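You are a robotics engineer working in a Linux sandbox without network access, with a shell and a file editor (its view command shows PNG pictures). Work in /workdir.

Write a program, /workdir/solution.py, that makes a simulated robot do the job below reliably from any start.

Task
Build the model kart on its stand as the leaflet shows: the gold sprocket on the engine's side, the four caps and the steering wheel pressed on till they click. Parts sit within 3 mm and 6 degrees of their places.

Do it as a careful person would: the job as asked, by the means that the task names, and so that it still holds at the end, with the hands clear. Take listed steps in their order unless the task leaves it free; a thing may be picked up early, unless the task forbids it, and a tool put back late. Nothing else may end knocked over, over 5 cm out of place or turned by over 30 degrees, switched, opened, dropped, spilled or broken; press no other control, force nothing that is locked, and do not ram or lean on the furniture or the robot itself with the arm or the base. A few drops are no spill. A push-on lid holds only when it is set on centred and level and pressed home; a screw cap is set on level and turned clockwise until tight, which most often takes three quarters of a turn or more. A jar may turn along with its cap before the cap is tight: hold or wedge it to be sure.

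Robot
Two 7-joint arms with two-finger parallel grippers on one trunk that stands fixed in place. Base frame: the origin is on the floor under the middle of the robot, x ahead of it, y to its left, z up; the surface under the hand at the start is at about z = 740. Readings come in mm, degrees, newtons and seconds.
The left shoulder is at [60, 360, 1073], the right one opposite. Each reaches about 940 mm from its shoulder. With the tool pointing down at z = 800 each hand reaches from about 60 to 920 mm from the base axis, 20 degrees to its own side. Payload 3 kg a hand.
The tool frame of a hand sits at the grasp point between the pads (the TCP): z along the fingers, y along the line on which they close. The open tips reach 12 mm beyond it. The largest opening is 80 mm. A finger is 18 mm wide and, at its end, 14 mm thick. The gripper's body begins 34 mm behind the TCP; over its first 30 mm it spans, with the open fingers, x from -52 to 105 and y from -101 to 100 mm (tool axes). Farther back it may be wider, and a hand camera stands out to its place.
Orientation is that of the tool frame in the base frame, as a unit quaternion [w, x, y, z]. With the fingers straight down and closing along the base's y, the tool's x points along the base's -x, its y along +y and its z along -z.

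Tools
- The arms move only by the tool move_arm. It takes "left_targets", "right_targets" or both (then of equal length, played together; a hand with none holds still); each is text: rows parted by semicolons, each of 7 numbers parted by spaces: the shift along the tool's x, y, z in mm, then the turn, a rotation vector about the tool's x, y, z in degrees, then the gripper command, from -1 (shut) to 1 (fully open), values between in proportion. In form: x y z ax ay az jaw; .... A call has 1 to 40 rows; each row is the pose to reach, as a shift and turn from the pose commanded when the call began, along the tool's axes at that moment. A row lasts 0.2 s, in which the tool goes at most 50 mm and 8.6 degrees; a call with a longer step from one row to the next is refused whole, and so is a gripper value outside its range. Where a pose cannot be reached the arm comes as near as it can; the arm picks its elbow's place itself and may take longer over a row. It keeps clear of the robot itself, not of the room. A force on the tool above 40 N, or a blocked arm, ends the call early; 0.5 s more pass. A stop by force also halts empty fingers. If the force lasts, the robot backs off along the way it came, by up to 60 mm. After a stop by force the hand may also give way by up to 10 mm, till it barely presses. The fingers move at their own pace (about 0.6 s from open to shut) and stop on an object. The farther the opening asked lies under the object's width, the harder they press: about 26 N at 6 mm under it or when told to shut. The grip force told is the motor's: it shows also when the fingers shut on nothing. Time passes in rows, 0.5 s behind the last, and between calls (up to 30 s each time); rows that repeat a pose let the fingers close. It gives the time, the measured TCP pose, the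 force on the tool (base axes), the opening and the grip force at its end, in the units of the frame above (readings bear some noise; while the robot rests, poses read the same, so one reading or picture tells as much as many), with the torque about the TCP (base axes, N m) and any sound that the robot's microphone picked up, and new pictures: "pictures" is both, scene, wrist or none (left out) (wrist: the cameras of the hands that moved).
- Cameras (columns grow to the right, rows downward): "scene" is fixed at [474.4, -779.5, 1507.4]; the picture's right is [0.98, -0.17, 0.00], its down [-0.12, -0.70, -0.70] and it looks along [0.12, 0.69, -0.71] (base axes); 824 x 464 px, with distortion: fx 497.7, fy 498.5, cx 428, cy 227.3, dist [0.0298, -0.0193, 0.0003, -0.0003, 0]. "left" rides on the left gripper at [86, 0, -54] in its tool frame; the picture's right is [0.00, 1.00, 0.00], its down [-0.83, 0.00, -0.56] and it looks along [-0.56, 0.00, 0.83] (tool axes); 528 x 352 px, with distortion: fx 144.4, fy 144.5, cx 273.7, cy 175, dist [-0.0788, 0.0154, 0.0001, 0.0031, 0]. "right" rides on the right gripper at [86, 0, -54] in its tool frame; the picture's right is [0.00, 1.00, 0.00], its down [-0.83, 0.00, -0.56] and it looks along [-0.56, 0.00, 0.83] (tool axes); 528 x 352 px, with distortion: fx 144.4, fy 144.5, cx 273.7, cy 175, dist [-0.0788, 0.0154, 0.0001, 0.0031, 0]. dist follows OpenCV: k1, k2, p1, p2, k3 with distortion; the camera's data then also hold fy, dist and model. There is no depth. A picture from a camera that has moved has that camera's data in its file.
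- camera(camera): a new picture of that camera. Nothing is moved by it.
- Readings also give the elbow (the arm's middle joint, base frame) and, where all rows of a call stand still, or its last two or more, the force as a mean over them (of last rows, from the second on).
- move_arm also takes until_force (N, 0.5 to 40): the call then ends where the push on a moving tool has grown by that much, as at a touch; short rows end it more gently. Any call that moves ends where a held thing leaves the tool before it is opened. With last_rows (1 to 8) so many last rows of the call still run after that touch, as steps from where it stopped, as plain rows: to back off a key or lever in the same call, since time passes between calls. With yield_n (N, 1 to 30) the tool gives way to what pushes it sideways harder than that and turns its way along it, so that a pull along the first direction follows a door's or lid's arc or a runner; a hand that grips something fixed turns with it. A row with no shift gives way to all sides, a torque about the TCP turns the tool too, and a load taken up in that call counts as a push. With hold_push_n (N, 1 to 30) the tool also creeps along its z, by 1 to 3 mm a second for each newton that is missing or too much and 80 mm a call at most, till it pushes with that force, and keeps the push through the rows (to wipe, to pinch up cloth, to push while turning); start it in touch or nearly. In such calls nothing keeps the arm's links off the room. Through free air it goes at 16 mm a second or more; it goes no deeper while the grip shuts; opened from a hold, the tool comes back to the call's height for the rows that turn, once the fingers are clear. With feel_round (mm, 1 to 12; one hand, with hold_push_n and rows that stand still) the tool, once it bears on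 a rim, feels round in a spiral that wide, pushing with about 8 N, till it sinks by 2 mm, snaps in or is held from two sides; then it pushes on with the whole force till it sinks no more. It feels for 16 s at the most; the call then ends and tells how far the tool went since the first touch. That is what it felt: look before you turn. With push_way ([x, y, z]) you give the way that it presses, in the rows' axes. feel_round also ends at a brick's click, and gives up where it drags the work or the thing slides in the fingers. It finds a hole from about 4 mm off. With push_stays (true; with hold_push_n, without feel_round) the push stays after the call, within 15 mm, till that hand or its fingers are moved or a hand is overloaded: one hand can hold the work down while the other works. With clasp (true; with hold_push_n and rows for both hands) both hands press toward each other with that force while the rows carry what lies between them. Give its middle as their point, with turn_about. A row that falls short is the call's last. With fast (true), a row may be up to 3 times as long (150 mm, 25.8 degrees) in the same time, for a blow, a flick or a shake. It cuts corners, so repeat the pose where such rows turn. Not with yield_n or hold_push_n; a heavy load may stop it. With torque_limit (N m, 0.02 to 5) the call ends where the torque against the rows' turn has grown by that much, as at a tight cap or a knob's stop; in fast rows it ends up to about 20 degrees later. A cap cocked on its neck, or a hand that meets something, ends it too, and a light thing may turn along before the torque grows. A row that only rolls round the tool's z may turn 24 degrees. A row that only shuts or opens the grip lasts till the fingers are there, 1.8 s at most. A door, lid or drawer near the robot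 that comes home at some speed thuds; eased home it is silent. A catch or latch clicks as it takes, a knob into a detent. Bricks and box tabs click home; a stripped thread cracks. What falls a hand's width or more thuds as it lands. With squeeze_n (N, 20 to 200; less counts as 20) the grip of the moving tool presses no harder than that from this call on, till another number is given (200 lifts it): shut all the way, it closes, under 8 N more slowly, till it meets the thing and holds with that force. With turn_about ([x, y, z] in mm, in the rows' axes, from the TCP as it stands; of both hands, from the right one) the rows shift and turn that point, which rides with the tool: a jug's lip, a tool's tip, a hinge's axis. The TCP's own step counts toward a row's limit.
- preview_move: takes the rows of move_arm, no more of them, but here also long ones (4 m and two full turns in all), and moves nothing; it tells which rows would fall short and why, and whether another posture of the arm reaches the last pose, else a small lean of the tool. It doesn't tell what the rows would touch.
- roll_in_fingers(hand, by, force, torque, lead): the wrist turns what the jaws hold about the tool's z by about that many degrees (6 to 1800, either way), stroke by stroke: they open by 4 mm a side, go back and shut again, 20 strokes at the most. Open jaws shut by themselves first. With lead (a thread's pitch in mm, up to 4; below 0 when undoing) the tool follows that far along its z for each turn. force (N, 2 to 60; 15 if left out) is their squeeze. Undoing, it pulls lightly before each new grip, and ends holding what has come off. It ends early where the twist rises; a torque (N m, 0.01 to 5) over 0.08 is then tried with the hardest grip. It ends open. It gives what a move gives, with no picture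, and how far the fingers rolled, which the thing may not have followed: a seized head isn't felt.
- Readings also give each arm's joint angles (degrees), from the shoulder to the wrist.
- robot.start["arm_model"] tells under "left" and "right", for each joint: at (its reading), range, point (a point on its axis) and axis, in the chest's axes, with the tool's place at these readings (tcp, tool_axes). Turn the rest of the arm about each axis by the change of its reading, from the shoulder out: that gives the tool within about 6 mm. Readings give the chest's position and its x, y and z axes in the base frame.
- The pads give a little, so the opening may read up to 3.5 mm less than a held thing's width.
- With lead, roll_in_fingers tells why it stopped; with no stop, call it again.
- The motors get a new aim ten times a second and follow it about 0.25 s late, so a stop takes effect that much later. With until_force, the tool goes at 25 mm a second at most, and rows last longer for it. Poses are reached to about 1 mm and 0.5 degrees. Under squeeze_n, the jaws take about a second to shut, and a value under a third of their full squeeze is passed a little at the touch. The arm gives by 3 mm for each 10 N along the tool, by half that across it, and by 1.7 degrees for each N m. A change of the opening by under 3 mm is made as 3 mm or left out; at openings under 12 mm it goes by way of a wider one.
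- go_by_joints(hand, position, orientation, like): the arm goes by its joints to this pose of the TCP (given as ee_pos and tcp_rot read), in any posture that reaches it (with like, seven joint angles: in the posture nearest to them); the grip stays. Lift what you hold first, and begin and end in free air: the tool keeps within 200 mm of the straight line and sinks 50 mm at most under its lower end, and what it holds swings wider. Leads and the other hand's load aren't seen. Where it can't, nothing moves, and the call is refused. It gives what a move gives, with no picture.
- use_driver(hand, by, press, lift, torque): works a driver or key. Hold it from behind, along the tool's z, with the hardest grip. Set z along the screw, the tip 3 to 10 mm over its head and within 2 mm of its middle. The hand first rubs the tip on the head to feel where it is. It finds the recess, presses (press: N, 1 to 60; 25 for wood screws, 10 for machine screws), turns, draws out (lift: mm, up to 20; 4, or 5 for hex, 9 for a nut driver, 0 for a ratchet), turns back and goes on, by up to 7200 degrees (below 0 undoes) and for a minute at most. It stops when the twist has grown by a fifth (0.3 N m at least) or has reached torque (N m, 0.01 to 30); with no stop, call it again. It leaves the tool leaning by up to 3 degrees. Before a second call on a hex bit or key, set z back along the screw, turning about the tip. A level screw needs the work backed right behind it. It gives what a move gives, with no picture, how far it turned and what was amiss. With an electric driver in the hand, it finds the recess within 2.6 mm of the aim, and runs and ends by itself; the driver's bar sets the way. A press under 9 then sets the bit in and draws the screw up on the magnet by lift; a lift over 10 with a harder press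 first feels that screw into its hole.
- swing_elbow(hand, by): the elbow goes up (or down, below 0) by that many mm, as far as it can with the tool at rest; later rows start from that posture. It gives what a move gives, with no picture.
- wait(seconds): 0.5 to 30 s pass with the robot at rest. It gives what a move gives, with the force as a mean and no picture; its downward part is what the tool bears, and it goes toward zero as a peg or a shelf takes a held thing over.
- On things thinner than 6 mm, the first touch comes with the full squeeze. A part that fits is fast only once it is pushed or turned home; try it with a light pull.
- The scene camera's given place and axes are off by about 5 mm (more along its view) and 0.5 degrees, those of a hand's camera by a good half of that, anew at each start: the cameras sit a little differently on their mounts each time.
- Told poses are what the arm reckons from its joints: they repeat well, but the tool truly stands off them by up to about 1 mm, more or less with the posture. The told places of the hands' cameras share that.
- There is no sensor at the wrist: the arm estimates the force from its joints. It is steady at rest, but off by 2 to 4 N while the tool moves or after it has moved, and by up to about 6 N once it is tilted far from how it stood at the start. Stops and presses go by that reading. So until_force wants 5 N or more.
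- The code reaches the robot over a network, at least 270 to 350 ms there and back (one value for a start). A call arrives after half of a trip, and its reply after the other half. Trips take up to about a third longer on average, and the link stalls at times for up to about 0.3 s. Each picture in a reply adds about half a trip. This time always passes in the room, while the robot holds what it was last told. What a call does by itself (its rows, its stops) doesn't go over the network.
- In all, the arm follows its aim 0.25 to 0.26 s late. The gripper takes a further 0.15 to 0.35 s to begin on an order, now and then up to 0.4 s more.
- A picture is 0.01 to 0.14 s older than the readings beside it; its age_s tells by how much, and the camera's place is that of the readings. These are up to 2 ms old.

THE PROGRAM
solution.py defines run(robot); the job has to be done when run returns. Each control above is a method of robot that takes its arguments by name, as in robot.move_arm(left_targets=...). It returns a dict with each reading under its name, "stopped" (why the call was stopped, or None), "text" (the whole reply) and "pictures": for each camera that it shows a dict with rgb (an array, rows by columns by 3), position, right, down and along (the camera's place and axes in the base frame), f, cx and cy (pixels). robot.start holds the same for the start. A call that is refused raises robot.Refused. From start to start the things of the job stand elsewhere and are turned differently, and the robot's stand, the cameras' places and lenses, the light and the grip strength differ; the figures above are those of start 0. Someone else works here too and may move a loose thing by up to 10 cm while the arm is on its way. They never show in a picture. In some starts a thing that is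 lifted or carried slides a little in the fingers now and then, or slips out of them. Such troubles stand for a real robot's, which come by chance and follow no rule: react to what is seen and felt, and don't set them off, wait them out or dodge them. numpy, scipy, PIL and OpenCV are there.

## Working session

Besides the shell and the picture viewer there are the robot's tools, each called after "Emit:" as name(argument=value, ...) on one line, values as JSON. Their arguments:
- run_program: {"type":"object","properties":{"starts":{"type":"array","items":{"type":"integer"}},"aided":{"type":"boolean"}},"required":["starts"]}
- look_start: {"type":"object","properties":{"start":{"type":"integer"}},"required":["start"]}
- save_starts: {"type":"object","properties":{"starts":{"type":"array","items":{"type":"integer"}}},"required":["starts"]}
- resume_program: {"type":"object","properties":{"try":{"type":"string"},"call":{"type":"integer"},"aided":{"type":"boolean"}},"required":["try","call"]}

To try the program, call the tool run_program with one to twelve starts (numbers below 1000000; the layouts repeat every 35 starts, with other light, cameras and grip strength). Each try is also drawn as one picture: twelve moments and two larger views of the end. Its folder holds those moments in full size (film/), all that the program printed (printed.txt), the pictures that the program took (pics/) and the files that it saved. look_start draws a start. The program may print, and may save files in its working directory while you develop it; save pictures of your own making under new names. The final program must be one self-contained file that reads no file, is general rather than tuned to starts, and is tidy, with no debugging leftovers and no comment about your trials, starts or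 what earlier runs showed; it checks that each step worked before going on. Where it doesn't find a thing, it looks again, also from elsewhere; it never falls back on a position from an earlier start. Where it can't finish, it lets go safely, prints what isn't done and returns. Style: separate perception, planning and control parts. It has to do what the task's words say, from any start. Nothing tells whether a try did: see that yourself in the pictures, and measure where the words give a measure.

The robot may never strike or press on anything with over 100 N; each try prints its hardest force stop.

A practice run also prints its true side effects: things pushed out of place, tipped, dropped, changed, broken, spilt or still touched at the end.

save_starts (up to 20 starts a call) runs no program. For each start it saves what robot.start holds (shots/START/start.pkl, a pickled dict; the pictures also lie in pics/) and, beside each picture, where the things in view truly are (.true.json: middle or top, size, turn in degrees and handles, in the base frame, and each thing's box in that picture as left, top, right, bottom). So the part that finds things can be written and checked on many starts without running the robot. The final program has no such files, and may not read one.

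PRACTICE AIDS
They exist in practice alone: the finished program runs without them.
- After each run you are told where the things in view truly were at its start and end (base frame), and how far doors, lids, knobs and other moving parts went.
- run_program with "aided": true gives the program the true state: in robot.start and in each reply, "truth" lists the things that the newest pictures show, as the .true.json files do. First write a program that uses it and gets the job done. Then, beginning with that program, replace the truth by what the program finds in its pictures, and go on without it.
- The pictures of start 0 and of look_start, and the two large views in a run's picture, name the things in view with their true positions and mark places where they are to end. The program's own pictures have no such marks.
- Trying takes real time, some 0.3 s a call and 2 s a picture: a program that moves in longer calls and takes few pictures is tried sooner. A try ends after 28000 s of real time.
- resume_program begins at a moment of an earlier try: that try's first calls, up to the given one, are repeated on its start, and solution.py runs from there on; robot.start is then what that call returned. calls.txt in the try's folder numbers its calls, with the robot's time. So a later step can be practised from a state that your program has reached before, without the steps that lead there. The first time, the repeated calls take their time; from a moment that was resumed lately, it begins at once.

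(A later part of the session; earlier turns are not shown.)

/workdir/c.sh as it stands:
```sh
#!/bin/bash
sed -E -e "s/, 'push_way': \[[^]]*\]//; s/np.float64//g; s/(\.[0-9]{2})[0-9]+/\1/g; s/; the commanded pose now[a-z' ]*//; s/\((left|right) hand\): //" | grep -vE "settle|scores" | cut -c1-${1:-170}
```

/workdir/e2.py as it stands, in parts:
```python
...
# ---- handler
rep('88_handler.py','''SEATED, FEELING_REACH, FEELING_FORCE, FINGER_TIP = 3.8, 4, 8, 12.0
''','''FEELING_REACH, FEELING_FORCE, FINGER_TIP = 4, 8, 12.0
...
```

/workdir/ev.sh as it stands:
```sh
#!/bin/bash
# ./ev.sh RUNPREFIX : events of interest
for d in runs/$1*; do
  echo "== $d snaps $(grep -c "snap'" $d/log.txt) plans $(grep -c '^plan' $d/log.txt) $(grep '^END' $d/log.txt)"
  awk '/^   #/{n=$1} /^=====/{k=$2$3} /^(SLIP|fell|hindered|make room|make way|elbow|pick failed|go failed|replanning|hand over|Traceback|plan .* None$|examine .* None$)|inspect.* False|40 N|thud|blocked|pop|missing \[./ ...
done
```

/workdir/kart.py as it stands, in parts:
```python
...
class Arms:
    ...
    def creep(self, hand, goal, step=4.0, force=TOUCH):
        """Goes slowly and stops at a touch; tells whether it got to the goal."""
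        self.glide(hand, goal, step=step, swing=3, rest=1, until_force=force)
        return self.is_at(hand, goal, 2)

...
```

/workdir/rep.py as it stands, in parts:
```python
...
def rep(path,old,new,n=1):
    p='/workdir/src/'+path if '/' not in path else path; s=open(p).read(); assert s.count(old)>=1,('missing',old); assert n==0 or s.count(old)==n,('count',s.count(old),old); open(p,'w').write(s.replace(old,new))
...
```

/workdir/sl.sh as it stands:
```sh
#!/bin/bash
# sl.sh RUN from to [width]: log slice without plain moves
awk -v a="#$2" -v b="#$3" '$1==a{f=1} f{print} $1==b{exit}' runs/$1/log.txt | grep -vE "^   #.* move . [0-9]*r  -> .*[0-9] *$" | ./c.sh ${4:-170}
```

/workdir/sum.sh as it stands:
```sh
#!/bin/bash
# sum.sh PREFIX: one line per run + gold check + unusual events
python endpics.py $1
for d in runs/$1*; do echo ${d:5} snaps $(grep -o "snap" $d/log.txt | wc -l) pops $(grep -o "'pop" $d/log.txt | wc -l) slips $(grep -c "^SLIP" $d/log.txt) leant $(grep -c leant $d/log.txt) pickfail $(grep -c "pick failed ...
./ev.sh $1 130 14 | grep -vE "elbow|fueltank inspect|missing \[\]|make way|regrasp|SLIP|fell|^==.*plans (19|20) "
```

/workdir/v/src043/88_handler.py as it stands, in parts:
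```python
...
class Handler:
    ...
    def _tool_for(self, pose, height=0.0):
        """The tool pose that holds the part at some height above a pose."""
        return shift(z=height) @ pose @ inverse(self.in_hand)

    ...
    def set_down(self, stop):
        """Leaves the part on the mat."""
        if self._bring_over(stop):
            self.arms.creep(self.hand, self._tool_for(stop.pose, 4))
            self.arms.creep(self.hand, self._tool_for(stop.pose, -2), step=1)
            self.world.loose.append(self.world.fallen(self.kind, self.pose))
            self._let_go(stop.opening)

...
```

Emit:
run_program(starts=[248,249,250,251,252,253,254,255,256], aided=true)

```text
start 248: the program ran to its end; ended at 1111 s after 560 calls; force stops 0; side effects: none; picture: runs/046_start248/film.png
truly, at the start (base frame, mm): kart rear axle middle [643.0, 185.0, 770.0], turned -90.0 degrees; kart front wheel middle [691.0, -338.0, 768.0], turned -10.0 degrees; side pod middle [456.0, 68.0, 761.0], turned -90.0 degrees; kart front wheel middle [716.0, -139.0, 768.0], turned 170.0 degrees; side pod middle [456.0, -108.0, 761.0], turned -90.0 degrees; kart seat middle [727.0, 119.0, 779.0], turned 168.0 degrees; kart engine middle [604.0, 316.0, 772.0], turned -12.0 degrees; kart radiator middle [460.0, 298.0, 775.0], turned -56.0 degrees; kart silencer middle [527.0, 415.0, 756.0], turned -86.0 degrees; steering column middle [628.0, -327.0, 776.0], turned 100.0 degrees; kart fuel tank middle [737.0, -303.0, 766.0], turned -91.0 degrees; number panel middle [661.0, -200.0, 777.0], turned 139.0 degrees; nose cone middle [521.0, -433.0, 761.0], turned 165.0 degrees; kart rear bumper middle [645.0, 365.0, 764.0], turned -90.0 degrees; axle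 cap middle [517.0, 257.0, 756.0], turned -119.0 degrees; kingpin cap middle [611.0, -220.0, 756.0], turned 150.0 degrees
truly, at the end (base frame, mm): kart rear axle middle [595.0, 65.0, 781.0], turned -90.0 degrees; kart front wheel middle [657.0, -97.0, 779.0], turned -90.0 degrees; side pod middle [522.0, -13.0, 779.0], turned 90.0 degrees; kart front wheel middle [534.0, -97.0, 779.0], turned 90.0 degrees; side pod middle [669.0, -14.0, 779.0], turned -90.0 degrees; kart seat middle [596.0, 20.0, 797.0], turned -89.0 degrees; kart engine middle [556.0, 18.0, 790.0], turned -91.0 degrees; kart radiator middle [637.0, 18.0, 793.0], turned -90.0 degrees; kart silencer middle [596.0, 93.0, 784.0], turned 90.0 degrees; steering column middle [596.0, -37.0, 794.0], turned -90.0 degrees; kart fuel tank middle [596.0, -70.0, 784.0], turned -91.0 degrees; number panel middle [596.0, -103.0, 795.0], turned -90.0 degrees; nose cone middle [595.0, -141.0, 779.0], turned -90.0 degrees; kart rear bumper middle [595.0, 118.0, 782.0], turned 90.0 degrees; axle cap middle [641.0, 65.0, 792.0], turned -89.0 degrees; kingpin cap middle [548.0, -97.0, 793.0], turned 106.0 degrees
The kart is built.

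start 249: the program ran to its end; ended at 1508 s after 693 calls; force stops 0; side effects: none; picture: runs/046_start249/film.png
truly, at the start (base frame, mm): kart rear axle middle [793.0, 135.0, 770.0], turned -90.0 degrees; kart front wheel middle [850.0, -285.0, 769.0], turned -90.0 degrees; side pod middle [548.0, -7.0, 753.0], turned 90.0 degrees; kart front wheel middle [847.0, -227.0, 768.0], turned -103.0 degrees; side pod middle [605.0, -158.0, 761.0], turned -90.0 degrees; kart seat middle [932.0, 210.0, 773.0], turned -104.0 degrees; kart engine middle [829.0, 259.0, 772.0], turned 162.0 degrees; kart radiator middle [787.0, 386.0, 753.0], turned 173.0 degrees; kart silencer middle [733.0, 255.0, 766.0], turned -12.0 degrees; steering column middle [781.0, -336.0, 776.0], turned -70.0 degrees; kart fuel tank middle [884.0, -362.0, 766.0], turned 94.0 degrees; number panel middle [715.0, -333.0, 777.0], turned 86.0 degrees; nose cone middle [784.0, -520.0, 752.0], turned 61.0 degrees; kart rear bumper middle [795.0, 315.0, 764.0], turned -90.0 degrees; axle cap middle [583.0, 132.0, 756.0], turned 79.0 degrees; kingpin cap middle [807.0, -277.0, 756.0], turned 102.0 degrees
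truly, at the end (base frame, mm): kart rear axle middle [745.0, 15.0, 781.0], turned -90.0 degrees; kart front wheel middle [807.0, -146.0, 779.0], turned -90.0 degrees; side pod middle [671.0, -64.0, 779.0], turned 90.0 degrees; kart front wheel middle [684.0, -146.0, 779.0], turned 90.0 degrees; side pod middle [818.0, -63.0, 779.0], turned -90.0 degrees; kart seat middle [745.0, -30.0, 797.0], turned -90.0 degrees; kart engine middle [705.0, -32.0, 790.0], turned -90.0 degrees; kart radiator middle [786.0, -32.0, 793.0], turned -90.0 degrees; kart silencer middle [745.0, 44.0, 784.0], turned 90.0 degrees; steering column middle [745.0, -86.0, 794.0], turned -90.0 degrees; kart fuel tank middle [745.0, -119.0, 784.0], turned 90.0 degrees; number panel middle [746.0, -152.0, 795.0], turned -90.0 degrees; nose cone middle [746.0, -191.0, 779.0], turned -90.0 degrees; kart rear bumper middle [744.0, 68.0, 782.0], turned -90.0 degrees; axle cap middle [791.0, 15.0, 792.0], turned -90.0 degrees; kingpin cap middle [697.0, -146.0, 793.0], turned 103.0 degrees
The kart is built.

start 250: the program ran to its end; ended at 1117 s after 555 calls; force stops 0; side effects: none; picture: runs/046_start250/film.png
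truly, at the start (base frame, mm): kart rear axle middle [693.0, 135.0, 770.0], turned -90.0 degrees; kart front wheel middle [740.0, -249.0, 768.0], turned -111.0 degrees; side pod middle [506.0, 18.0, 761.0], turned -90.0 degrees; kart front wheel middle [663.0, -285.0, 769.0], turned -90.0 degrees; side pod middle [775.0, -157.0, 761.0], turned 106.0 degrees; kart seat middle [761.0, 227.0, 779.0], turned -90.0 degrees; kart engine middle [705.0, 203.0, 772.0], turned 73.0 degrees; kart radiator middle [825.0, 271.0, 765.0], turned -4.0 degrees; kart silencer middle [580.0, 208.0, 766.0], turned -32.0 degrees; steering column middle [700.0, -418.0, 776.0], turned 36.0 degrees; kart fuel tank middle [761.0, -365.0, 766.0], turned -90.0 degrees; number panel middle [599.0, -395.0, 777.0], turned -2.0 degrees; nose cone middle [711.0, -525.0, 752.0], turned -117.0 degrees; kart rear bumper middle [641.0, 332.0, 764.0], turned 69.0 degrees; axle cap middle [468.0, 120.0, 752.0], turned 161.0 degrees; kingpin cap middle [635.0, -332.0, 756.0], turned 62.0 degrees
truly, at the end (base frame, mm): kart rear axle middle [646.0, 14.0, 781.0], turned -90.0 degrees; kart front wheel middle [706.0, -147.0, 779.0], turned -90.0 degrees; side pod middle [572.0, -63.0, 779.0], turned 90.0 degrees; kart front wheel middle [583.0, -146.0, 779.0], turned 90.0 degrees; side pod middle [718.0, -64.0, 779.0], turned -90.0 degrees; kart seat middle [645.0, -31.0, 797.0], turned -90.0 degrees; kart engine middle [605.0, -32.0, 790.0], turned -91.0 degrees; kart radiator middle [686.0, -33.0, 793.0], turned -90.0 degrees; kart silencer middle [645.0, 43.0, 784.0], turned -90.0 degrees; steering column middle [645.0, -87.0, 794.0], turned -90.0 degrees; kart fuel tank middle [645.0, -120.0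, 784.0], turned -90.0 degrees; number panel middle [645.0, -153.0, 795.0], turned -90.0 degrees; nose cone middle [645.0, -192.0, 779.0], turned -90.0 degrees; kart rear bumper middle [645.0, 68.0, 782.0], turned -90.0 degrees; axle cap middle [599.0, 14.0, 792.0], turned 90.0 degrees; kingpin cap middle [693.0, -147.0, 793.0], turned 78.0 degrees
The kart is built.

start 251: the program ran to its end; ended at 1357 s after 613 calls; force stops 0; side effects: none; picture: runs/046_start251/film.png
truly, at the start (base frame, mm): kart rear axle middle [693.0, 185.0, 770.0], turned -90.0 degrees; kart front wheel middle [788.0, -201.0, 768.0], turned 144.0 degrees; side pod middle [506.0, 68.0, 761.0], turned -90.0 degrees; kart front wheel middle [705.0, -272.0, 768.0], turned 13.0 degrees; side pod middle [506.0, -108.0, 761.0], turned -90.0 degrees; kart seat middle [794.0, 274.0, 779.0], turned 96.0 degrees; kart engine middle [643.0, 258.0, 772.0], turned 92.0 degrees; kart radiator middle [761.0, 452.0, 747.0], turned -63.0 degrees; kart silencer middle [447.0, 387.0, 748.0], turned 153.0 degrees; steering column middle [706.0, -350.0, 776.0], turned 126.0 degrees; kart fuel tank middle [665.0, -172.0, 766.0], turned -61.0 degrees; number panel middle [609.0, -280.0, 777.0], turned 166.0 degrees; nose cone middle [713.0, -458.0, 758.0], turned -26.0 degrees; kart rear bumper middle [619.0, 416.0, 760.0], turned 59.0 degrees; axle cap middle [476.0, 313.0, 755.0], turned 151.0 degrees; kingpin cap middle [584.0, -345.0, 756.0], turned 36.0 degrees
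truly, at the end (base frame, mm): kart rear axle middle [645.0, 66.0, 781.0], turned -90.0 degrees; kart front wheel middle [707.0, -96.0, 779.0], turned -90.0 degrees; side pod middle [572.0, -13.0, 779.0], turned 90.0 degrees; kart front wheel middle [583.0, -96.0, 779.0], turned 90.0 degrees; side pod middle [718.0, -13.0, 779.0], turned -90.0 degrees; kart seat middle [645.0, 20.0, 797.0], turned -90.0 degrees; kart engine middle [605.0, 19.0, 790.0], turned -90.0 degrees; kart radiator middle [686.0, 18.0, 793.0], turned 90.0 degrees; kart silencer middle [645.0, 94.0, 784.0], turned -90.0 degrees; steering column middle [645.0, -36.0, 794.0], turned -90.0 degrees; kart fuel tank middle [645.0, -69.0, 784.0], turned 90.0 degrees; number panel middle [645.0, -103.0, 795.0], turned -91.0 degrees; nose cone middle [645.0, -141.0, 779.0], turned -90.0 degrees; kart rear bumper middle [645.0, 118.0, 782.0], turned -90.0 degrees; axle cap middle [599.0, 65.0, 792.0], turned 90.0 degrees; kingpin cap middle [693.0, -96.0, 793.0], turned 37.0 degrees
The kart is built.

start 252: the program ran to its end; ended at 1121 s after 556 calls; force stops 0; side effects: none; picture: runs/046_start252/film.png
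truly, at the start (base frame, mm): kart rear axle middle [693.0, 185.0, 770.0], turned -90.0 degrees; kart front wheel middle [775.0, -265.0, 768.0], turned -145.0 degrees; side pod middle [464.0, 215.0, 753.0], turned -82.0 degrees; kart front wheel middle [689.0, -250.0, 768.0], turned -158.0 degrees; side pod middle [505.0, -108.0, 761.0], turned -90.0 degrees; kart seat middle [838.0, 288.0, 769.0], turned 25.0 degrees; kart engine middle [662.0, 325.0, 772.0], turned -160.0 degrees; kart radiator middle [770.0, 397.0, 775.0], turned 175.0 degrees; kart silencer middle [666.0, 417.0, 756.0], turned 126.0 degrees; steering column middle [691.0, -348.0, 776.0], turned -161.0 degrees; kart fuel tank middle [615.0, -341.0, 766.0], turned 121.0 degrees; number panel middle [608.0, -284.0, 777.0], turned -23.0 degrees; nose cone middle [628.0, -464.0, 757.0], turned 14.0 degrees; kart rear bumper middle [595.0, 352.0, 764.0], turned -2.0 degrees; axle cap middle [483.0, 394.0, 756.0], turned -18.0 degrees; kingpin cap middle [733.0, -139.0, 756.0], turned -121.0 degrees
truly, at the end (base frame, mm): kart rear axle middle [645.0, 65.0, 781.0], turned -90.0 degrees; kart front wheel middle [584.0, -97.0, 779.0], turned 90.0 degrees; side pod middle [572.0, -13.0, 779.0], turned 90.0 degrees; kart front wheel middle [707.0, -97.0, 779.0], turned -90.0 degrees; side pod middle [719.0, -13.0, 779.0], turned -90.0 degrees; kart seat middle [646.0, 20.0, 797.0], turned -90.0 degrees; kart engine middle [606.0, 18.0, 790.0], turned -90.0 degrees; kart radiator middle [687.0, 17.0, 793.0], turned 90.0 degrees; kart silencer middle [646.0, 93.0, 784.0], turned 90.0 degrees; steering column middle [646.0, -37.0, 794.0], turned -90.0 degrees; kart fuel tank middle [646.0, -70.0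, 784.0], turned -90.0 degrees; number panel middle [646.0, -103.0, 795.0], turned -90.0 degrees; nose cone middle [645.0, -141.0, 779.0], turned -90.0 degrees; kart rear bumper middle [646.0, 117.0, 782.0], turned 90.0 degrees; axle cap middle [691.0, 64.0, 792.0], turned -90.0 degrees; kingpin cap middle [597.0, -97.0, 793.0], turned -92.0 degrees
The kart is built.

start 253: the program ran to its end; ended at 1197 s after 573 calls; force stops 0; side effects: none; picture: runs/046_start253/film.png
truly, at the start (base frame, mm): kart rear axle middle [793.0, 85.0, 770.0], turned -90.0 degrees; kart front wheel middle [850.0, -335.0, 769.0], turned -90.0 degrees; side pod middle [567.0, 131.0, 753.0], turned -98.0 degrees; kart front wheel middle [874.0, -262.0, 768.0], turned -122.0 degrees; side pod middle [605.0, -208.0, 761.0], turned -90.0 degrees; kart seat middle [861.0, 177.0, 779.0], turned -90.0 degrees; kart engine middle [771.0, 149.0, 772.0], turned 86.0 degrees; kart radiator middle [655.0, 331.0, 747.0], turned -100.0 degrees; kart silencer middle [690.0, 203.0, 766.0], turned 141.0 degrees; steering column middle [817.0, -410.0, 776.0], turned 60.0 degrees; kart fuel tank middle [869.0, -399.0, 766.0], turned 171.0 degrees; number panel middle [733.0, -419.0, 777.0], turned -29.0 degrees; nose cone middle [722.0, -555.0, 759.0], turned 29.0 degrees; kart rear bumper middle [768.0, 297.0, 764.0], turned 73.0 degrees; axle cap middle [563.0, -174.0, 747.0], turned -93.0 degrees; kingpin cap middle [808.0, -268.0, 756.0], turned -49.0 degrees
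truly, at the end (base frame, mm): kart rear axle middle [746.0, -36.0, 781.0], turned -90.0 degrees; kart front wheel middle [807.0, -197.0, 779.0], turned -90.0 degrees; side pod middle [672.0, -114.0, 779.0], turned 90.0 degrees; kart front wheel middle [684.0, -197.0, 779.0], turned 90.0 degrees; side pod middle [819.0, -113.0, 779.0], turned -90.0 degrees; kart seat middle [746.0, -81.0, 797.0], turned -89.0 degrees; kart engine middle [706.0, -82.0, 790.0], turned -91.0 degrees; kart radiator middle [787.0, -83.0, 793.0], turned 90.0 degrees; kart silencer middle [746.0, -7.0, 784.0], turned 90.0 degrees; steering column middle [745.0, -137.0, 794.0], turned -90.0 degrees; kart fuel tank middle [745.0, -170.0, 784.0], turned -90.0 degrees; number panel middle [746.0, -204.0, 795.0], turned -90.0 degrees; nose cone middle [746.0, -242.0, 779.0], turned -90.0 degrees; kart rear bumper middle [746.0, 17.0, 782.0], turned -90.0 degrees; axle cap middle [792.0, -36.0, 792.0], turned 90.0 degrees; kingpin cap middle [794.0, -197.0, 793.0], turned -64.0 degrees
The kart is built.

start 254: the program ran to its end; ended at 1639 s after 754 calls; force stops 1, the hardest at 40 N; side effects: none; picture: runs/046_start254/film.png
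truly, at the start (base frame, mm): kart rear axle middle [593.0, 85.0, 770.0], turned -90.0 degrees; kart front wheel middle [650.0, -335.0, 769.0], turned -90.0 degrees; side pod middle [405.0, -32.0, 761.0], turned -90.0 degrees; kart front wheel middle [563.0, -335.0, 769.0], turned -90.0 degrees; side pod middle [405.0, -208.0, 761.0], turned -90.0 degrees; kart seat middle [691.0, 20.0, 779.0], turned 157.0 degrees; kart engine middle [551.0, 199.0, 772.0], turned -69.0 degrees; kart radiator middle [392.0, 162.0, 775.0], turned -4.0 degrees; kart silencer middle [509.0, 176.0, 766.0], turned 0.0 degrees; steering column middle [593.0, -449.0, 776.0], turned 95.0 degrees; kart fuel tank middle [646.0, -417.0, 766.0], turned 52.0 degrees; number panel middle [495.0, -452.0, 777.0], turned 178.0 degrees; nose cone middle [540.0, -564.0, 752.0], turned -96.0 degrees; kart rear bumper middle [553.0, 257.0, 764.0], turned -91.0 degrees; axle cap middle [362.0, -117.0, 747.0], turned -57.0 degrees; kingpin cap middle [643.0, -253.0, 756.0], turned -74.0 degrees
truly, at the end (base frame, mm): kart rear axle middle [546.0, -35.0, 781.0], turned -90.0 degrees; kart front wheel middle [607.0, -196.0, 779.0], turned -90.0 degrees; side pod middle [472.0, -113.0, 779.0], turned 90.0 degrees; kart front wheel middle [484.0, -197.0, 779.0], turned 90.0 degrees; side pod middle [619.0, -113.0, 779.0], turned -90.0 degrees; kart seat middle [545.0, -81.0, 797.0], turned -89.0 degrees; kart engine middle [505.0, -82.0, 790.0], turned -90.0 degrees; kart radiator middle [586.0, -82.0, 793.0], turned -90.0 degrees; kart silencer middle [545.0, -7.0, 784.0], turned -90.0 degrees; steering column middle [545.0, -137.0, 794.0], turned -90.0 degrees; kart fuel tank middle [546.0,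 -169.0, 784.0], turned 90.0 degrees; number panel middle [545.0, -203.0, 795.0], turned -90.0 degrees; nose cone middle [546.0, -241.0, 779.0], turned -90.0 degrees; kart rear bumper middle [545.0, 17.0, 782.0], turned 90.0 degrees; axle cap middle [499.0, -36.0, 792.0], turned 90.0 degrees; kingpin cap middle [594.0, -196.0, 793.0], turned -90.0 degrees
The kart is built.

start 255: the program ran to its end; ended at 1248 s after 591 calls; force stops 0; side effects: none; picture: runs/046_start255/film.png
truly, at the start (base frame, mm): kart rear axle middle [666.0, 215.0, 770.0], turned 0.0 degrees; kart front wheel middle [632.0, -209.0, 768.0], turned 90.0 degrees; side pod middle [406.0, 118.0, 761.0], turned -90.0 degrees; kart front wheel middle [563.0, -185.0, 769.0], turned -90.0 degrees; side pod middle [406.0, -58.0, 761.0], turned -90.0 degrees; kart seat middle [753.0, 334.0, 769.0], turned 28.0 degrees; kart engine middle [542.0, 324.0, 772.0], turned 72.0 degrees; kart radiator middle [763.0, 419.0, 747.0], turned -12.0 degrees; kart silencer middle [390.0, 423.0, 766.0], turned 107.0 degrees; steering column middle [585.0, -265.0, 776.0], turned -90.0 degrees; kart fuel tank middle [653.0, -148.0, 766.0], turned -66.0 degrees; number panel middle [483.0, -296.0, 777.0], turned 44.0 degrees; nose cone middle [632.0, -413.0, 757.0], turned -33.0 degrees; kart rear bumper middle [588.0, 444.0, 764.0], turned 86.0 degrees; axle cap middle [397.0, 322.0, 756.0], turned 54.0 degrees; kingpin cap middle [531.0, -277.0, 756.0], turned 129.0 degrees
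truly, at the end (base frame, mm): kart rear axle middle [545.0, 114.0, 781.0], turned -90.0 degrees; kart front wheel middle [484.0, -47.0, 779.0], turned 90.0 degrees; side pod middle [472.0, 37.0, 779.0], turned 90.0 degrees; kart front wheel middle [607.0, -47.0, 779.0], turned -90.0 degrees; side pod middle [619.0, 37.0, 779.0], turned -90.0 degrees; kart seat middle [545.0, 70.0, 797.0], turned -90.0 degrees; kart engine middle [505.0, 68.0, 790.0], turned -91.0 degrees; kart radiator middle [586.0, 68.0, 793.0], turned -90.0 degrees; kart silencer middle [546.0, 143.0, 784.0], turned 90.0 degrees; steering column middle [545.0, 13.0, 794.0], turned -90.0 degrees; kart fuel tank middle [545.0, -20.0, 784.0], turned -90.0 degrees; number panel middle [546.0, -53.0, 795.0], turned -90.0 degrees; nose cone middle [545.0, -91.0, 779.0], turned -90.0 degrees; kart rear bumper middle [545.0, 168.0, 782.0], turned 90.0 degrees; axle cap middle [499.0, 115.0, 792.0], turned 90.0 degrees; kingpin cap middle [593.0, -46.0, 793.0], turned -51.0 degrees
The kart is built.

start 256: the program ran to its end; ended at 1428 s after 666 calls; force stops 0; side effects: none; picture: runs/046_start256/film.png
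truly, at the start (base frame, mm): kart rear axle middle [823.0, 206.0, 760.0], turned 170.0 degrees; kart front wheel middle [738.0, -116.0, 768.0], turned 56.0 degrees; side pod middle [456.0, 168.0, 761.0], turned -90.0 degrees; kart front wheel middle [672.0, -109.0, 768.0], turned 75.0 degrees; side pod middle [456.0, -8.0, 761.0], turned -90.0 degrees; kart seat middle [638.0, 268.0, 779.0], turned -179.0 degrees; kart engine middle [637.0, 339.0, 772.0], turned 21.0 degrees; kart radiator middle [442.0, 392.0, 775.0], turned 42.0 degrees; kart silencer middle [575.0, 375.0, 766.0], turned -15.0 degrees; steering column middle [663.0, -216.0, 776.0], turned 139.0 degrees; kart fuel tank middle [732.0, -198.0, 766.0], turned -31.0 degrees; number panel middle [531.0, -193.0, 777.0], turned -126.0 degrees; nose cone middle [635.0, -323.0, 761.0], turned 13.0 degrees; kart rear bumper middle [674.0, 495.0, 764.0], turned -19.0 degrees; axle cap middle [475.0, 517.0, 747.0], turned -123.0 degrees; kingpin cap middle [529.0, -128.0, 756.0], turned -90.0 degrees
truly, at the end (base frame, mm): kart rear axle middle [595.0, 164.0, 781.0], turned 90.0 degrees; kart front wheel middle [657.0, 4.0, 779.0], turned -90.0 degrees; side pod middle [522.0, 87.0, 779.0], turned 90.0 degrees; kart front wheel middle [534.0, 4.0, 779.0], turned 90.0 degrees; side pod middle [669.0, 87.0, 779.0], turned -90.0 degrees; kart seat middle [595.0, 120.0, 797.0], turned -90.0 degrees; kart engine middle [556.0, 119.0, 790.0], turned -91.0 degrees; kart radiator middle [636.0, 118.0, 793.0], turned -90.0 degrees; kart silencer middle [596.0, 194.0, 784.0], turned -90.0 degrees; steering column middle [595.0, 63.0, 794.0], turned -90.0 degrees; kart fuel tank middle [595.0, 31.0, 784.0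], turned 90.0 degrees; number panel middle [596.0, -3.0, 795.0], turned -90.0 degrees; nose cone middle [595.0, -41.0, 779.0], turned -90.0 degrees; kart rear bumper middle [595.0, 218.0, 782.0], turned 91.0 degrees; axle cap middle [641.0, 165.0, 792.0], turned 90.0 degrees; kingpin cap middle [547.0, 4.0, 793.0], turned 30.0 degrees
The kart is built.
```

```bash
cd /workdir; export OMP_NUM_THREADS=1 OPENBLAS_NUM_THREADS=1; ./sum.sh 046 | cut -c1-170; grep "^moved?" runs/046*/log.txt | awk -F'-> ' '$2+0>0.5' | cut -c1-220;  grep "until_force': 14" runs/046*/log.txt | grep TOUCH | cut -c1-150
```

```text
gold pixels [engine side, radiator side] 248:[453   0] 249:[208   0] 250:[386   0] 251:[611   0] 252:[202   0] 253:[169   0] 254:[353   0] 255:[421   0] 256:[664   0]
046_start248 snaps 5 pops 0 slips 2 leant 0 pickfail 0 plans 20 40N 0
046_start249 snaps 5 pops 0 slips 3 leant 0 pickfail 0 plans 26 40N 0
046_start250 snaps 5 pops 0 slips 0 leant 0 pickfail 0 plans 20 40N 0
046_start251 snaps 5 pops 0 slips 0 leant 0 pickfail 0 plans 22 40N 0
046_start252 snaps 5 pops 0 slips 0 leant 0 pickfail 0 plans 20 40N 0
046_start253 snaps 5 pops 0 slips 1 leant 0 pickfail 0 plans 21 40N 0
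046_start254 snaps 5 pops 0 slips 2 leant 0 pickfail 0 plans 28 40N 1
046_start255 snaps 5 pops 0 slips 0 leant 0 pickfail 0 plans 21 40N 0
046_start256 snaps 5 pops 0 slips 0 leant 0 pickfail 0 plans 22 40N 0
#102 axlecap replanning 2.34 6.07
== runs/046_start249 snaps 5 plans 26 END real 1035 cpu 167
#408 fueltank go failed right (119.11, 0.22) [ 156.   -76.4 -134.2   45.9  -50.2   56.6   10.2]
#237 seat examine seat None
== runs/046_start251 snaps 5 plans 22 END real 924 cpu 145
== runs/046_start253 snaps 5 plans 21 END real 819 cpu 122
== runs/046_start254 snaps 5 plans 28 END real 1148 cpu 223
#156 axlecap l 1r  40 N
== runs/046_start255 snaps 5 plans 21 END real 888 cpu 150
== runs/046_start256 snaps 5 plans 22 END real 954 cpu 165
#66  missing ['engine']
runs/046_start251/log.txt:moved? engine at 642.4 257.6 774.5 yaw 92 tilt 0 -> 1.13 at 692.1 228.2 774.5 yaw 93 tilt 0 TRUE ngine [ 0.9  0.8 -2.5] yaw 94.0 tilt 0
```

```bash
cd /workdir && ./sl.sh 046_start254 112 185 210 | cut -c1-210 | head -70; grep "^plan" runs/046_start254/log.txt | cut -c1-60 | tr '\n' ';'
```

```text
   #113 pic r
examine axle cap (1.69, array([0.8, 1.3]), 'at 409.6 78.5 756.1 yaw -31 tilt 0 TRUE e cap [ 0.4  0.5 -0.1] yaw 149.0 tilt 0')
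   #115 pic r
elbow right [  59.   24.   -0.  126.   -1.   29. -151.] [  -3.   50.   62.  121.  -62.   50. -113.] [329.9, -300.8, 1247.9]
   #116 t239 swin r 1r {'hand': 'right', 'by': 300} -> [349.8, 113.3, 826.1] F[0.3, 0.3, -1.2] w80.0  {'right hand out of reach, approached as far as the arm can': 'row 1'}
      now [  34.   27.   23.  126.  -20.   31. -138.] [216.0, -215.9, 1320.9]
   #118 pic r
examine axle cap (1.73, array([0.2, 0.1]), 'at 409.6 78.6 756.1 yaw 149 tilt 0 TRUE e cap [ 0.4  0.4 -0.1] yaw 149.0 tilt 0')
plan axle cap ('right', True, False, 1.4, 30.00, 44.00, 41.00, '[409.6 78.6 764.5 | 88.5 -156.7 0.0]', '[0.0 0.0 14.9 | 127.3 -127.3 -0.0]')
   #120 t252 move r 11r {'until_force': 14.0} -> [409.4, 79.1, 789.6] F[-0.2, 0.7, -0.2] w43.9  
   #121 pic r
confirm [-0.3 0.5 0.0 | 0.2 -0.2 0.1] 0.69 [-0.1 0.1 0.2 | -0.0 -0.0 -0.0] 0.76 at 409.5 78.8 756.3 yaw -31 tilt 0 TRUE e cap [ 0.5  0.2 -0.3] yaw 149.0 tilt 0
   #122 t254 move r 8r {'until_force': 7.0} -> [410.2, 79.4, 764.1] F[-0.1, -0.2, -0.5] w43.9  
reach True [-0.4 -0.1 0.6 | 0.1 -0.4 -0.2]
grip 29.4 30.00
   #124 t258 move r 6r {'until_force': 14.0} -> [410.0, 79.1, 781.2] F[-0.9, 1.3, -0.3] w29.4  
   #126 pic r
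in hand [-0.3 -0.0 -0.7 | -0.6 0.1 0.5] 0.83 at 409.4 78.3 797.4 yaw -32 tilt 0 TRUE e cap [ 0.6 -0.3  0.6] yaw 149.0 tilt 2
   #127 t262 move r 11r  -> [575.5, -25.2, 831.9] F[-1.3, -1.8, -2.1] w0.0 row 9 the held thing left the tool; the commanded pose i 
SLIP
fell at 575.1 -25.5 824.8 yaw -85 tilt 0
make way? axle cap None
   #131 pic r
   #133 pic r
examine axle cap (1.79, array([49.6, 95.9]), 'at 607.5 12.1 755.1 yaw -129 tilt 87 TRUE e cap [ 0.5 -0.1  0.9] yaw 50.0 tilt 90')
   #135 pic r
   #137 t287 move r 4r {'until_force': 14.0} -> [642.8, -47.5, 825.1] F[-1.1, -0.8, 0.2] w80.0  
   #138 pic r
examine axle cap (1.63, array([1.2, 3.3]), 'at 606.8 12.4 756.0 yaw -130 tilt 90 TRUE e cap [ 1.2 -0.4 -0. ] yaw 50.0 tilt 90')
   #141 pic l
   #143 pic l
examine axle cap (1.6, array([0.4, 0.4]), 'at 456.6 317.8 746.0 yaw -84 tilt 0')
plan axle cap ('left', False, False, 2.4, 12.00, 26.00, 26.00, '[456.6 317.8 754.4 | 120.5 133.7 0.0]', '[0.0 0.0 14.9 | -180.0 -0.0 0.0]')
   #145 t324 move l 10r {'until_force': 14.0} -> [456.5, 317.1, 779.0] F[0.3, -0.9, 0.5] w25.5  
   #146 pic l
confirm [-0.0 -0.3 0.2 | -0.1 0.6 0.6] 0.58 [-0.0 -0.2 -0.3 | 0.0 0.0 0.2] 0.63 at 456.7 317.8 745.7 yaw 96 tilt 0
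   #147 t327 move l 8r {'until_force': 7.0} -> [457.0, 317.1, 754.4] F[-0.5, 0.0, 1.2] w25.5  
reach True [-0.2 0.0 -0.4 | 0.0 0.0 0.0]
grip 11.3 12.00
   #149 t330 move l 5r {'until_force': 14.0} -> [457.1, 317.6, 769.7] F[-1.2, -0.3, 0.9] w11.3  
   #151 pic l
in hand [0.2 0.1 0.3 | 0.2 -0.5 -0.1] 1.14 at 456.9 317.7 785.4 yaw 96 tilt 1
   #153 t340 move l 11r {'until_force': 14.0} -> [409.7, 79.1, 790.0] F[0.2, 0.9, 0.5] w11.3  
   #154 t342 move l 7r {'until_force': 7.0} -> [408.9, 78.7, 769.7] F[1.1, -0.3, 0.7] w11.3  
   #155 t345 move l 8r {'until_force': 7.0} -> [409.5, 79.0, 764.2] F[0.1, 0.1, 3.2] w11.3  
   #156 t346 move l 1r  -> [409.1, 79.1, 762.4] F[-1.0, -0.6, 0.6] w26.2 row 1 the force on the tool passed its limit at 40 N (the 
make way? axle cap None
elbow left [  39.   19.    0.  146.    0.   14. -172.] [ -24.   36.   54.  141.  -64.   32. -127.] [294.0, 393.1, 1298.1]
   #158 t352 swin l 1r {'hand': 'left', 'by': 300} -> [409.6, 79.0, 787.4] F[-1.4, -0.4, -1.3] w26.2  {'left hand out of reach, approached as far as the arm can': 'row 1'}
      now [  24.   20.   12.  146.  -15.   15. -161.] [220.1, 270.1, 1342.9]
   #161 pic r
   #163 pic r
examine axle cap (1.81, array([0.9, 0.1]), 'at 607.3 12.5 755.3 yaw -129 tilt 90 TRUE e cap [ 0.7 -0.5  0.7] yaw 50.0 tilt 90')
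   #165 pic r
   #167 t378 move r 4r {'until_force': 14.0} -> [643.1, -46.9, 825.6] F[-0.1, 0.1, 0.5] w80.0  
   #168 pic r
examine axle cap (1.72, array([0.2, 0.1]), 'at 607.2 12.3 755.4 yaw -130 tilt 90 TRUE e cap [ 0.8 -0.3  0.6] yaw 50.0 tilt 90')
elbow right [ 28.  38.   0. 101.   0.  41.  28.] [ 68.  51. -46.  98.  46.  52.   2.] [221.2, -120.9, 1227.0]
   #169 t396 swin r 1r {'hand': 'right', 'by': 300} -> [643.2, -47.1, 825.6] F[-0.6, 0.5, -0.7] w80.0  {'right hand out of reach, approached as far as the arm can': 'row 1'}
      now [ 48.  41. -22. 100.  21.  43.  16.] [260.1, -183.8, 1262.1]
   #171 pic r
   #173 pic r
examine axle cap (1.69, array([0.2, 0.1]), 'at 409.6 79.2 756.2 yaw -30 tilt 0')
   #175 pic r
   #177 pic r
examine axle cap (1.76, array([0.1, 0. ]), 'at 409.5 79.1 756.2 yaw 150 tilt 0 TRUE e cap [ 0.5 -0.1 -0.2] yaw 150.0 tilt 0')
plan axle cap ('right', True, False, 1.4, 30.00, 44.00, 41.00, '[409.5 79.1 764.6 | -89.9 155.9 -0.0]', '[0.0 0.0 14.9 | 127.3 -127.3 -0.0]')
   #179 t421 move r 11r {'until_force': 14.0} -> [410.2, 79.2, 789.5] F[1.0, -1.8, -0.9] w43.9  
   #180 pic r
confirm [-0.0 0.4 -0.1 | 0.1 -0.1 -0.1] 0.64 [-0.0 0.0 0.1 | 0.0 -0.0 -0.0] 0.77 at 409.5 79.2 756.3 yaw -30 tilt 0
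plan rear axle ('left', True, False, 1.5, 12.160956006773631;plan axle cap ('left', False, False, 4.3, 12.002596874219307;plan axle cap ('right', True, False, 1.4, 30.001111665580538;plan axle cap ('left', False, False, 2.4, 12.001112166202802;plan axle cap ('right', True, False, 1.4, 30.001111665580538;plan axle cap ('left', False, False, 3.4, 13.001891863910714;plan axle cap ('left', False, False, 6.1, 30.000911815601285;plan axle cap ('right', True, False, 1.4, 30.001111665580538;plan front wheel ('right', True, False, 0.8, 41.200612174194;plan front wheel ('right', False, False, 3.9, 14.00289174999;plan front wheel ('right', True, False, 0.9, 14.002681823614;plan front wheel ('right', True, False, 1.0, 14.002681823614;plan kingpin cap ('right', True, False, 1.8, 15.071053345753;plan kingpin cap ('right', True, False, 2.3, 15.071053345753;plan seat ('right', True, False, 0.8, 44.40088584625482, 58.;plan radiator ('right', True, False, 1.1, 10.0014204174513, ;plan engine ('left', True, False, 1.7, 23.0025276739907, 37.;plan fuel tank ('right', True, False, 0.8, 24.00115121323324;plan silencer ('left', True, False, 1.3, 17.251528205160866,;plan steering column ('right', True, False, 0.8, 10.39973302;plan steering wheel ('right', True, False, 3.3, 42.836528174;plan nose cone ('right', False, False, 7.2, 33.6480630943478;plan nose cone ('right', False, False, 7.3, 33.6480630943478;plan nose cone ('right', True, False, 3.0, 32.30276872729882;plan number panel ('right', True, False, 0.9, 27.80290683626;plan rear bumper ('left', True, False, 1.4, 17.6036722784047;plan side pod ('right', True, False, 2.1, 26.502610713003378;plan side pod ('right', True, False, 3.5, 26.501886193720566;
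```

```bash
cd /workdir && python - <<'E'
from rep import *
rep('88_handler.py','self.arms.creep(self.hand, self._tool_for(stop.pose, -2), step=1)','self.arms.creep(self.hand, self._tool_for(stop.pose, -1), step=1)')
E
./build.sh; ./sl.sh 046_start249 225 262 170 | grep -v "pic\|^   #" | head -20; ./sl.sh 046_start256 60 70 200 | head -8; grep -n "examine engine\|plan engine\|missing" runs/046_start256/log.txt | cut -c1-170
```

```text
confirm [-0.1 -0.1 -0.4 | -0.1 0.1 -0.0] 0.51 [-0.0 -0.0 -0.1 | 0.0 0.0 -0.0] 0.65 at 842.6 -332.7 755.8 yaw -90 tilt 0 TRUE n cap [0.4 0.7 0.2] yaw 105.0 tilt 0
reach True [-0.6 -0.3 -0.2 | -0.0 -0.1 -0.1]
grip 13.7 15.07
in hand [-0.2 0.1 -0.6 | -0.1 -0.3 0.0] 0.78 at 841.6 -332.8 796.9 yaw -91 tilt 0 TRUE n cap [ 0.4 -0.2  0.1] yaw 103.0 tilt 0
in hand [-0.1 0.1 -0.1 | -0.0 0.2 0.0] 0.84 at 697.1 -146.5 824.4 yaw -90 tilt 0 TRUE n cap [-0.1  0.5  0.6] yaw 103.0 tilt 0
in hand [-0.2 -0.0 -0.0 | 0.0 0.5 -0.0] 0.93 at 697.3 -146.3 802.1 yaw -90 tilt 1 TRUE n cap [-0.3  0.3  0.9] yaw 104.0 tilt 0
chassis [0.3 -0.2 0.4 | -0.0 0.1 -0.1] 0.41 1744
aim [-0.4 0.8 10.7 | -0.5 -0.1 0.4]
down [-0.1  0.2  1.7]
== checkpoint 241 fitted 7 real 424 cpu 59 MB 442
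===== seat
examine seat (1.59, array([0.5, 0.6]), 'at 932.5 209.3 773.0 yaw -104 tilt 18 TRUE  seat [ 0.5  0.7 -0. ] yaw -104.0 tilt 18')
examine seat (1.46, array([0.2, 0.3]), 'at 932.6 209.2 773.2 yaw -104 tilt 18 TRUE  seat [ 0.4  0.8 -0.2] yaw -104.0 tilt 18')
plan seat ('left', False, False, 9.6, 5.0, 27.0, 19.0, '[939.0 240.0 800.8 | 153.3 -5.7 50.5]', '[-33.7 -10.0 56.8 | -90.6 -102.0 -61.9]')
confirm [-0.3 0.2 0.8 | 0.0 -0.4 -0.5] 0.84 [0.0 -0.0 0.0 | -0.2 -0.1 0.1] 0.74 at 932.7 209.2 773.2 yaw -104 tilt 18 TRUE  seat [ 0.3  0.8 -0.2] yaw -104.0 tilt 18
reach True [-0.2 -0.4 0.4 | -0.3 -0.1 0.1]
grip 5.5 5.0
in hand [0.5 -0.2 -0.5 | 0.3 0.4 0.5] 1.34 at 932.1 210.5 812.7 yaw -104 tilt 18 TRUE  seat [-0.1  0.5  0.3] yaw -104.0 tilt 17
   #60 pic r
   #62 pic r
   #64 pic r
   #66 pic r
mounts [86.2 -0.0 -54.3 | -26.8 -26.8 87.0] [86.3 -0.0 -54.8 | -26.9 -26.8 87.1] [0.22 0.68 0.05] [ 0.34 -1.02  0.04] [-0.15 -0.92  0.13] [ 0.15  0.92 -0.13]
survey [595.1 83.8 766.5 | 0.1 0.1 -89.9] [('rear axle', 1.0, 14), ('silencer', 0.98, 0), ('axle cap', 1.37, 13)] missing ['engine']
== checkpoint 66 fitted 0 real 184 cpu 42 MB 442
===== rear axle
100:survey [595.1 83.8 766.5 | 0.1 0.1 -89.9] [('rear axle', 1.0, 14), ('silencer', 0.98, 0), ('axle cap', 1.37, 13)] missing ['engine']
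731:examine engine (0.95, array([0.2, 1.2]), 'at 636.5 338.5 774.1 yaw 22 tilt 0 TRUE ngine [ 0.5  0.5 -2.1] yaw 21.0 tilt 0')
738:examine engine (0.97, array([0.1, 0.1]), 'at 636.6 338.5 774.2 yaw 22 tilt 0 TRUE ngine [ 0.4  0.5 -2.2] yaw 21.0 tilt 0')
739:plan engine ('left', True, False, 1.5, 23.002677587646758, 37.00267758764676, 34.00267758764676, '[633.4 337.2 800.1 | 100.5 149.3 -0.1]', '[1.5 0.0 50.5 | -127.3 -12
```

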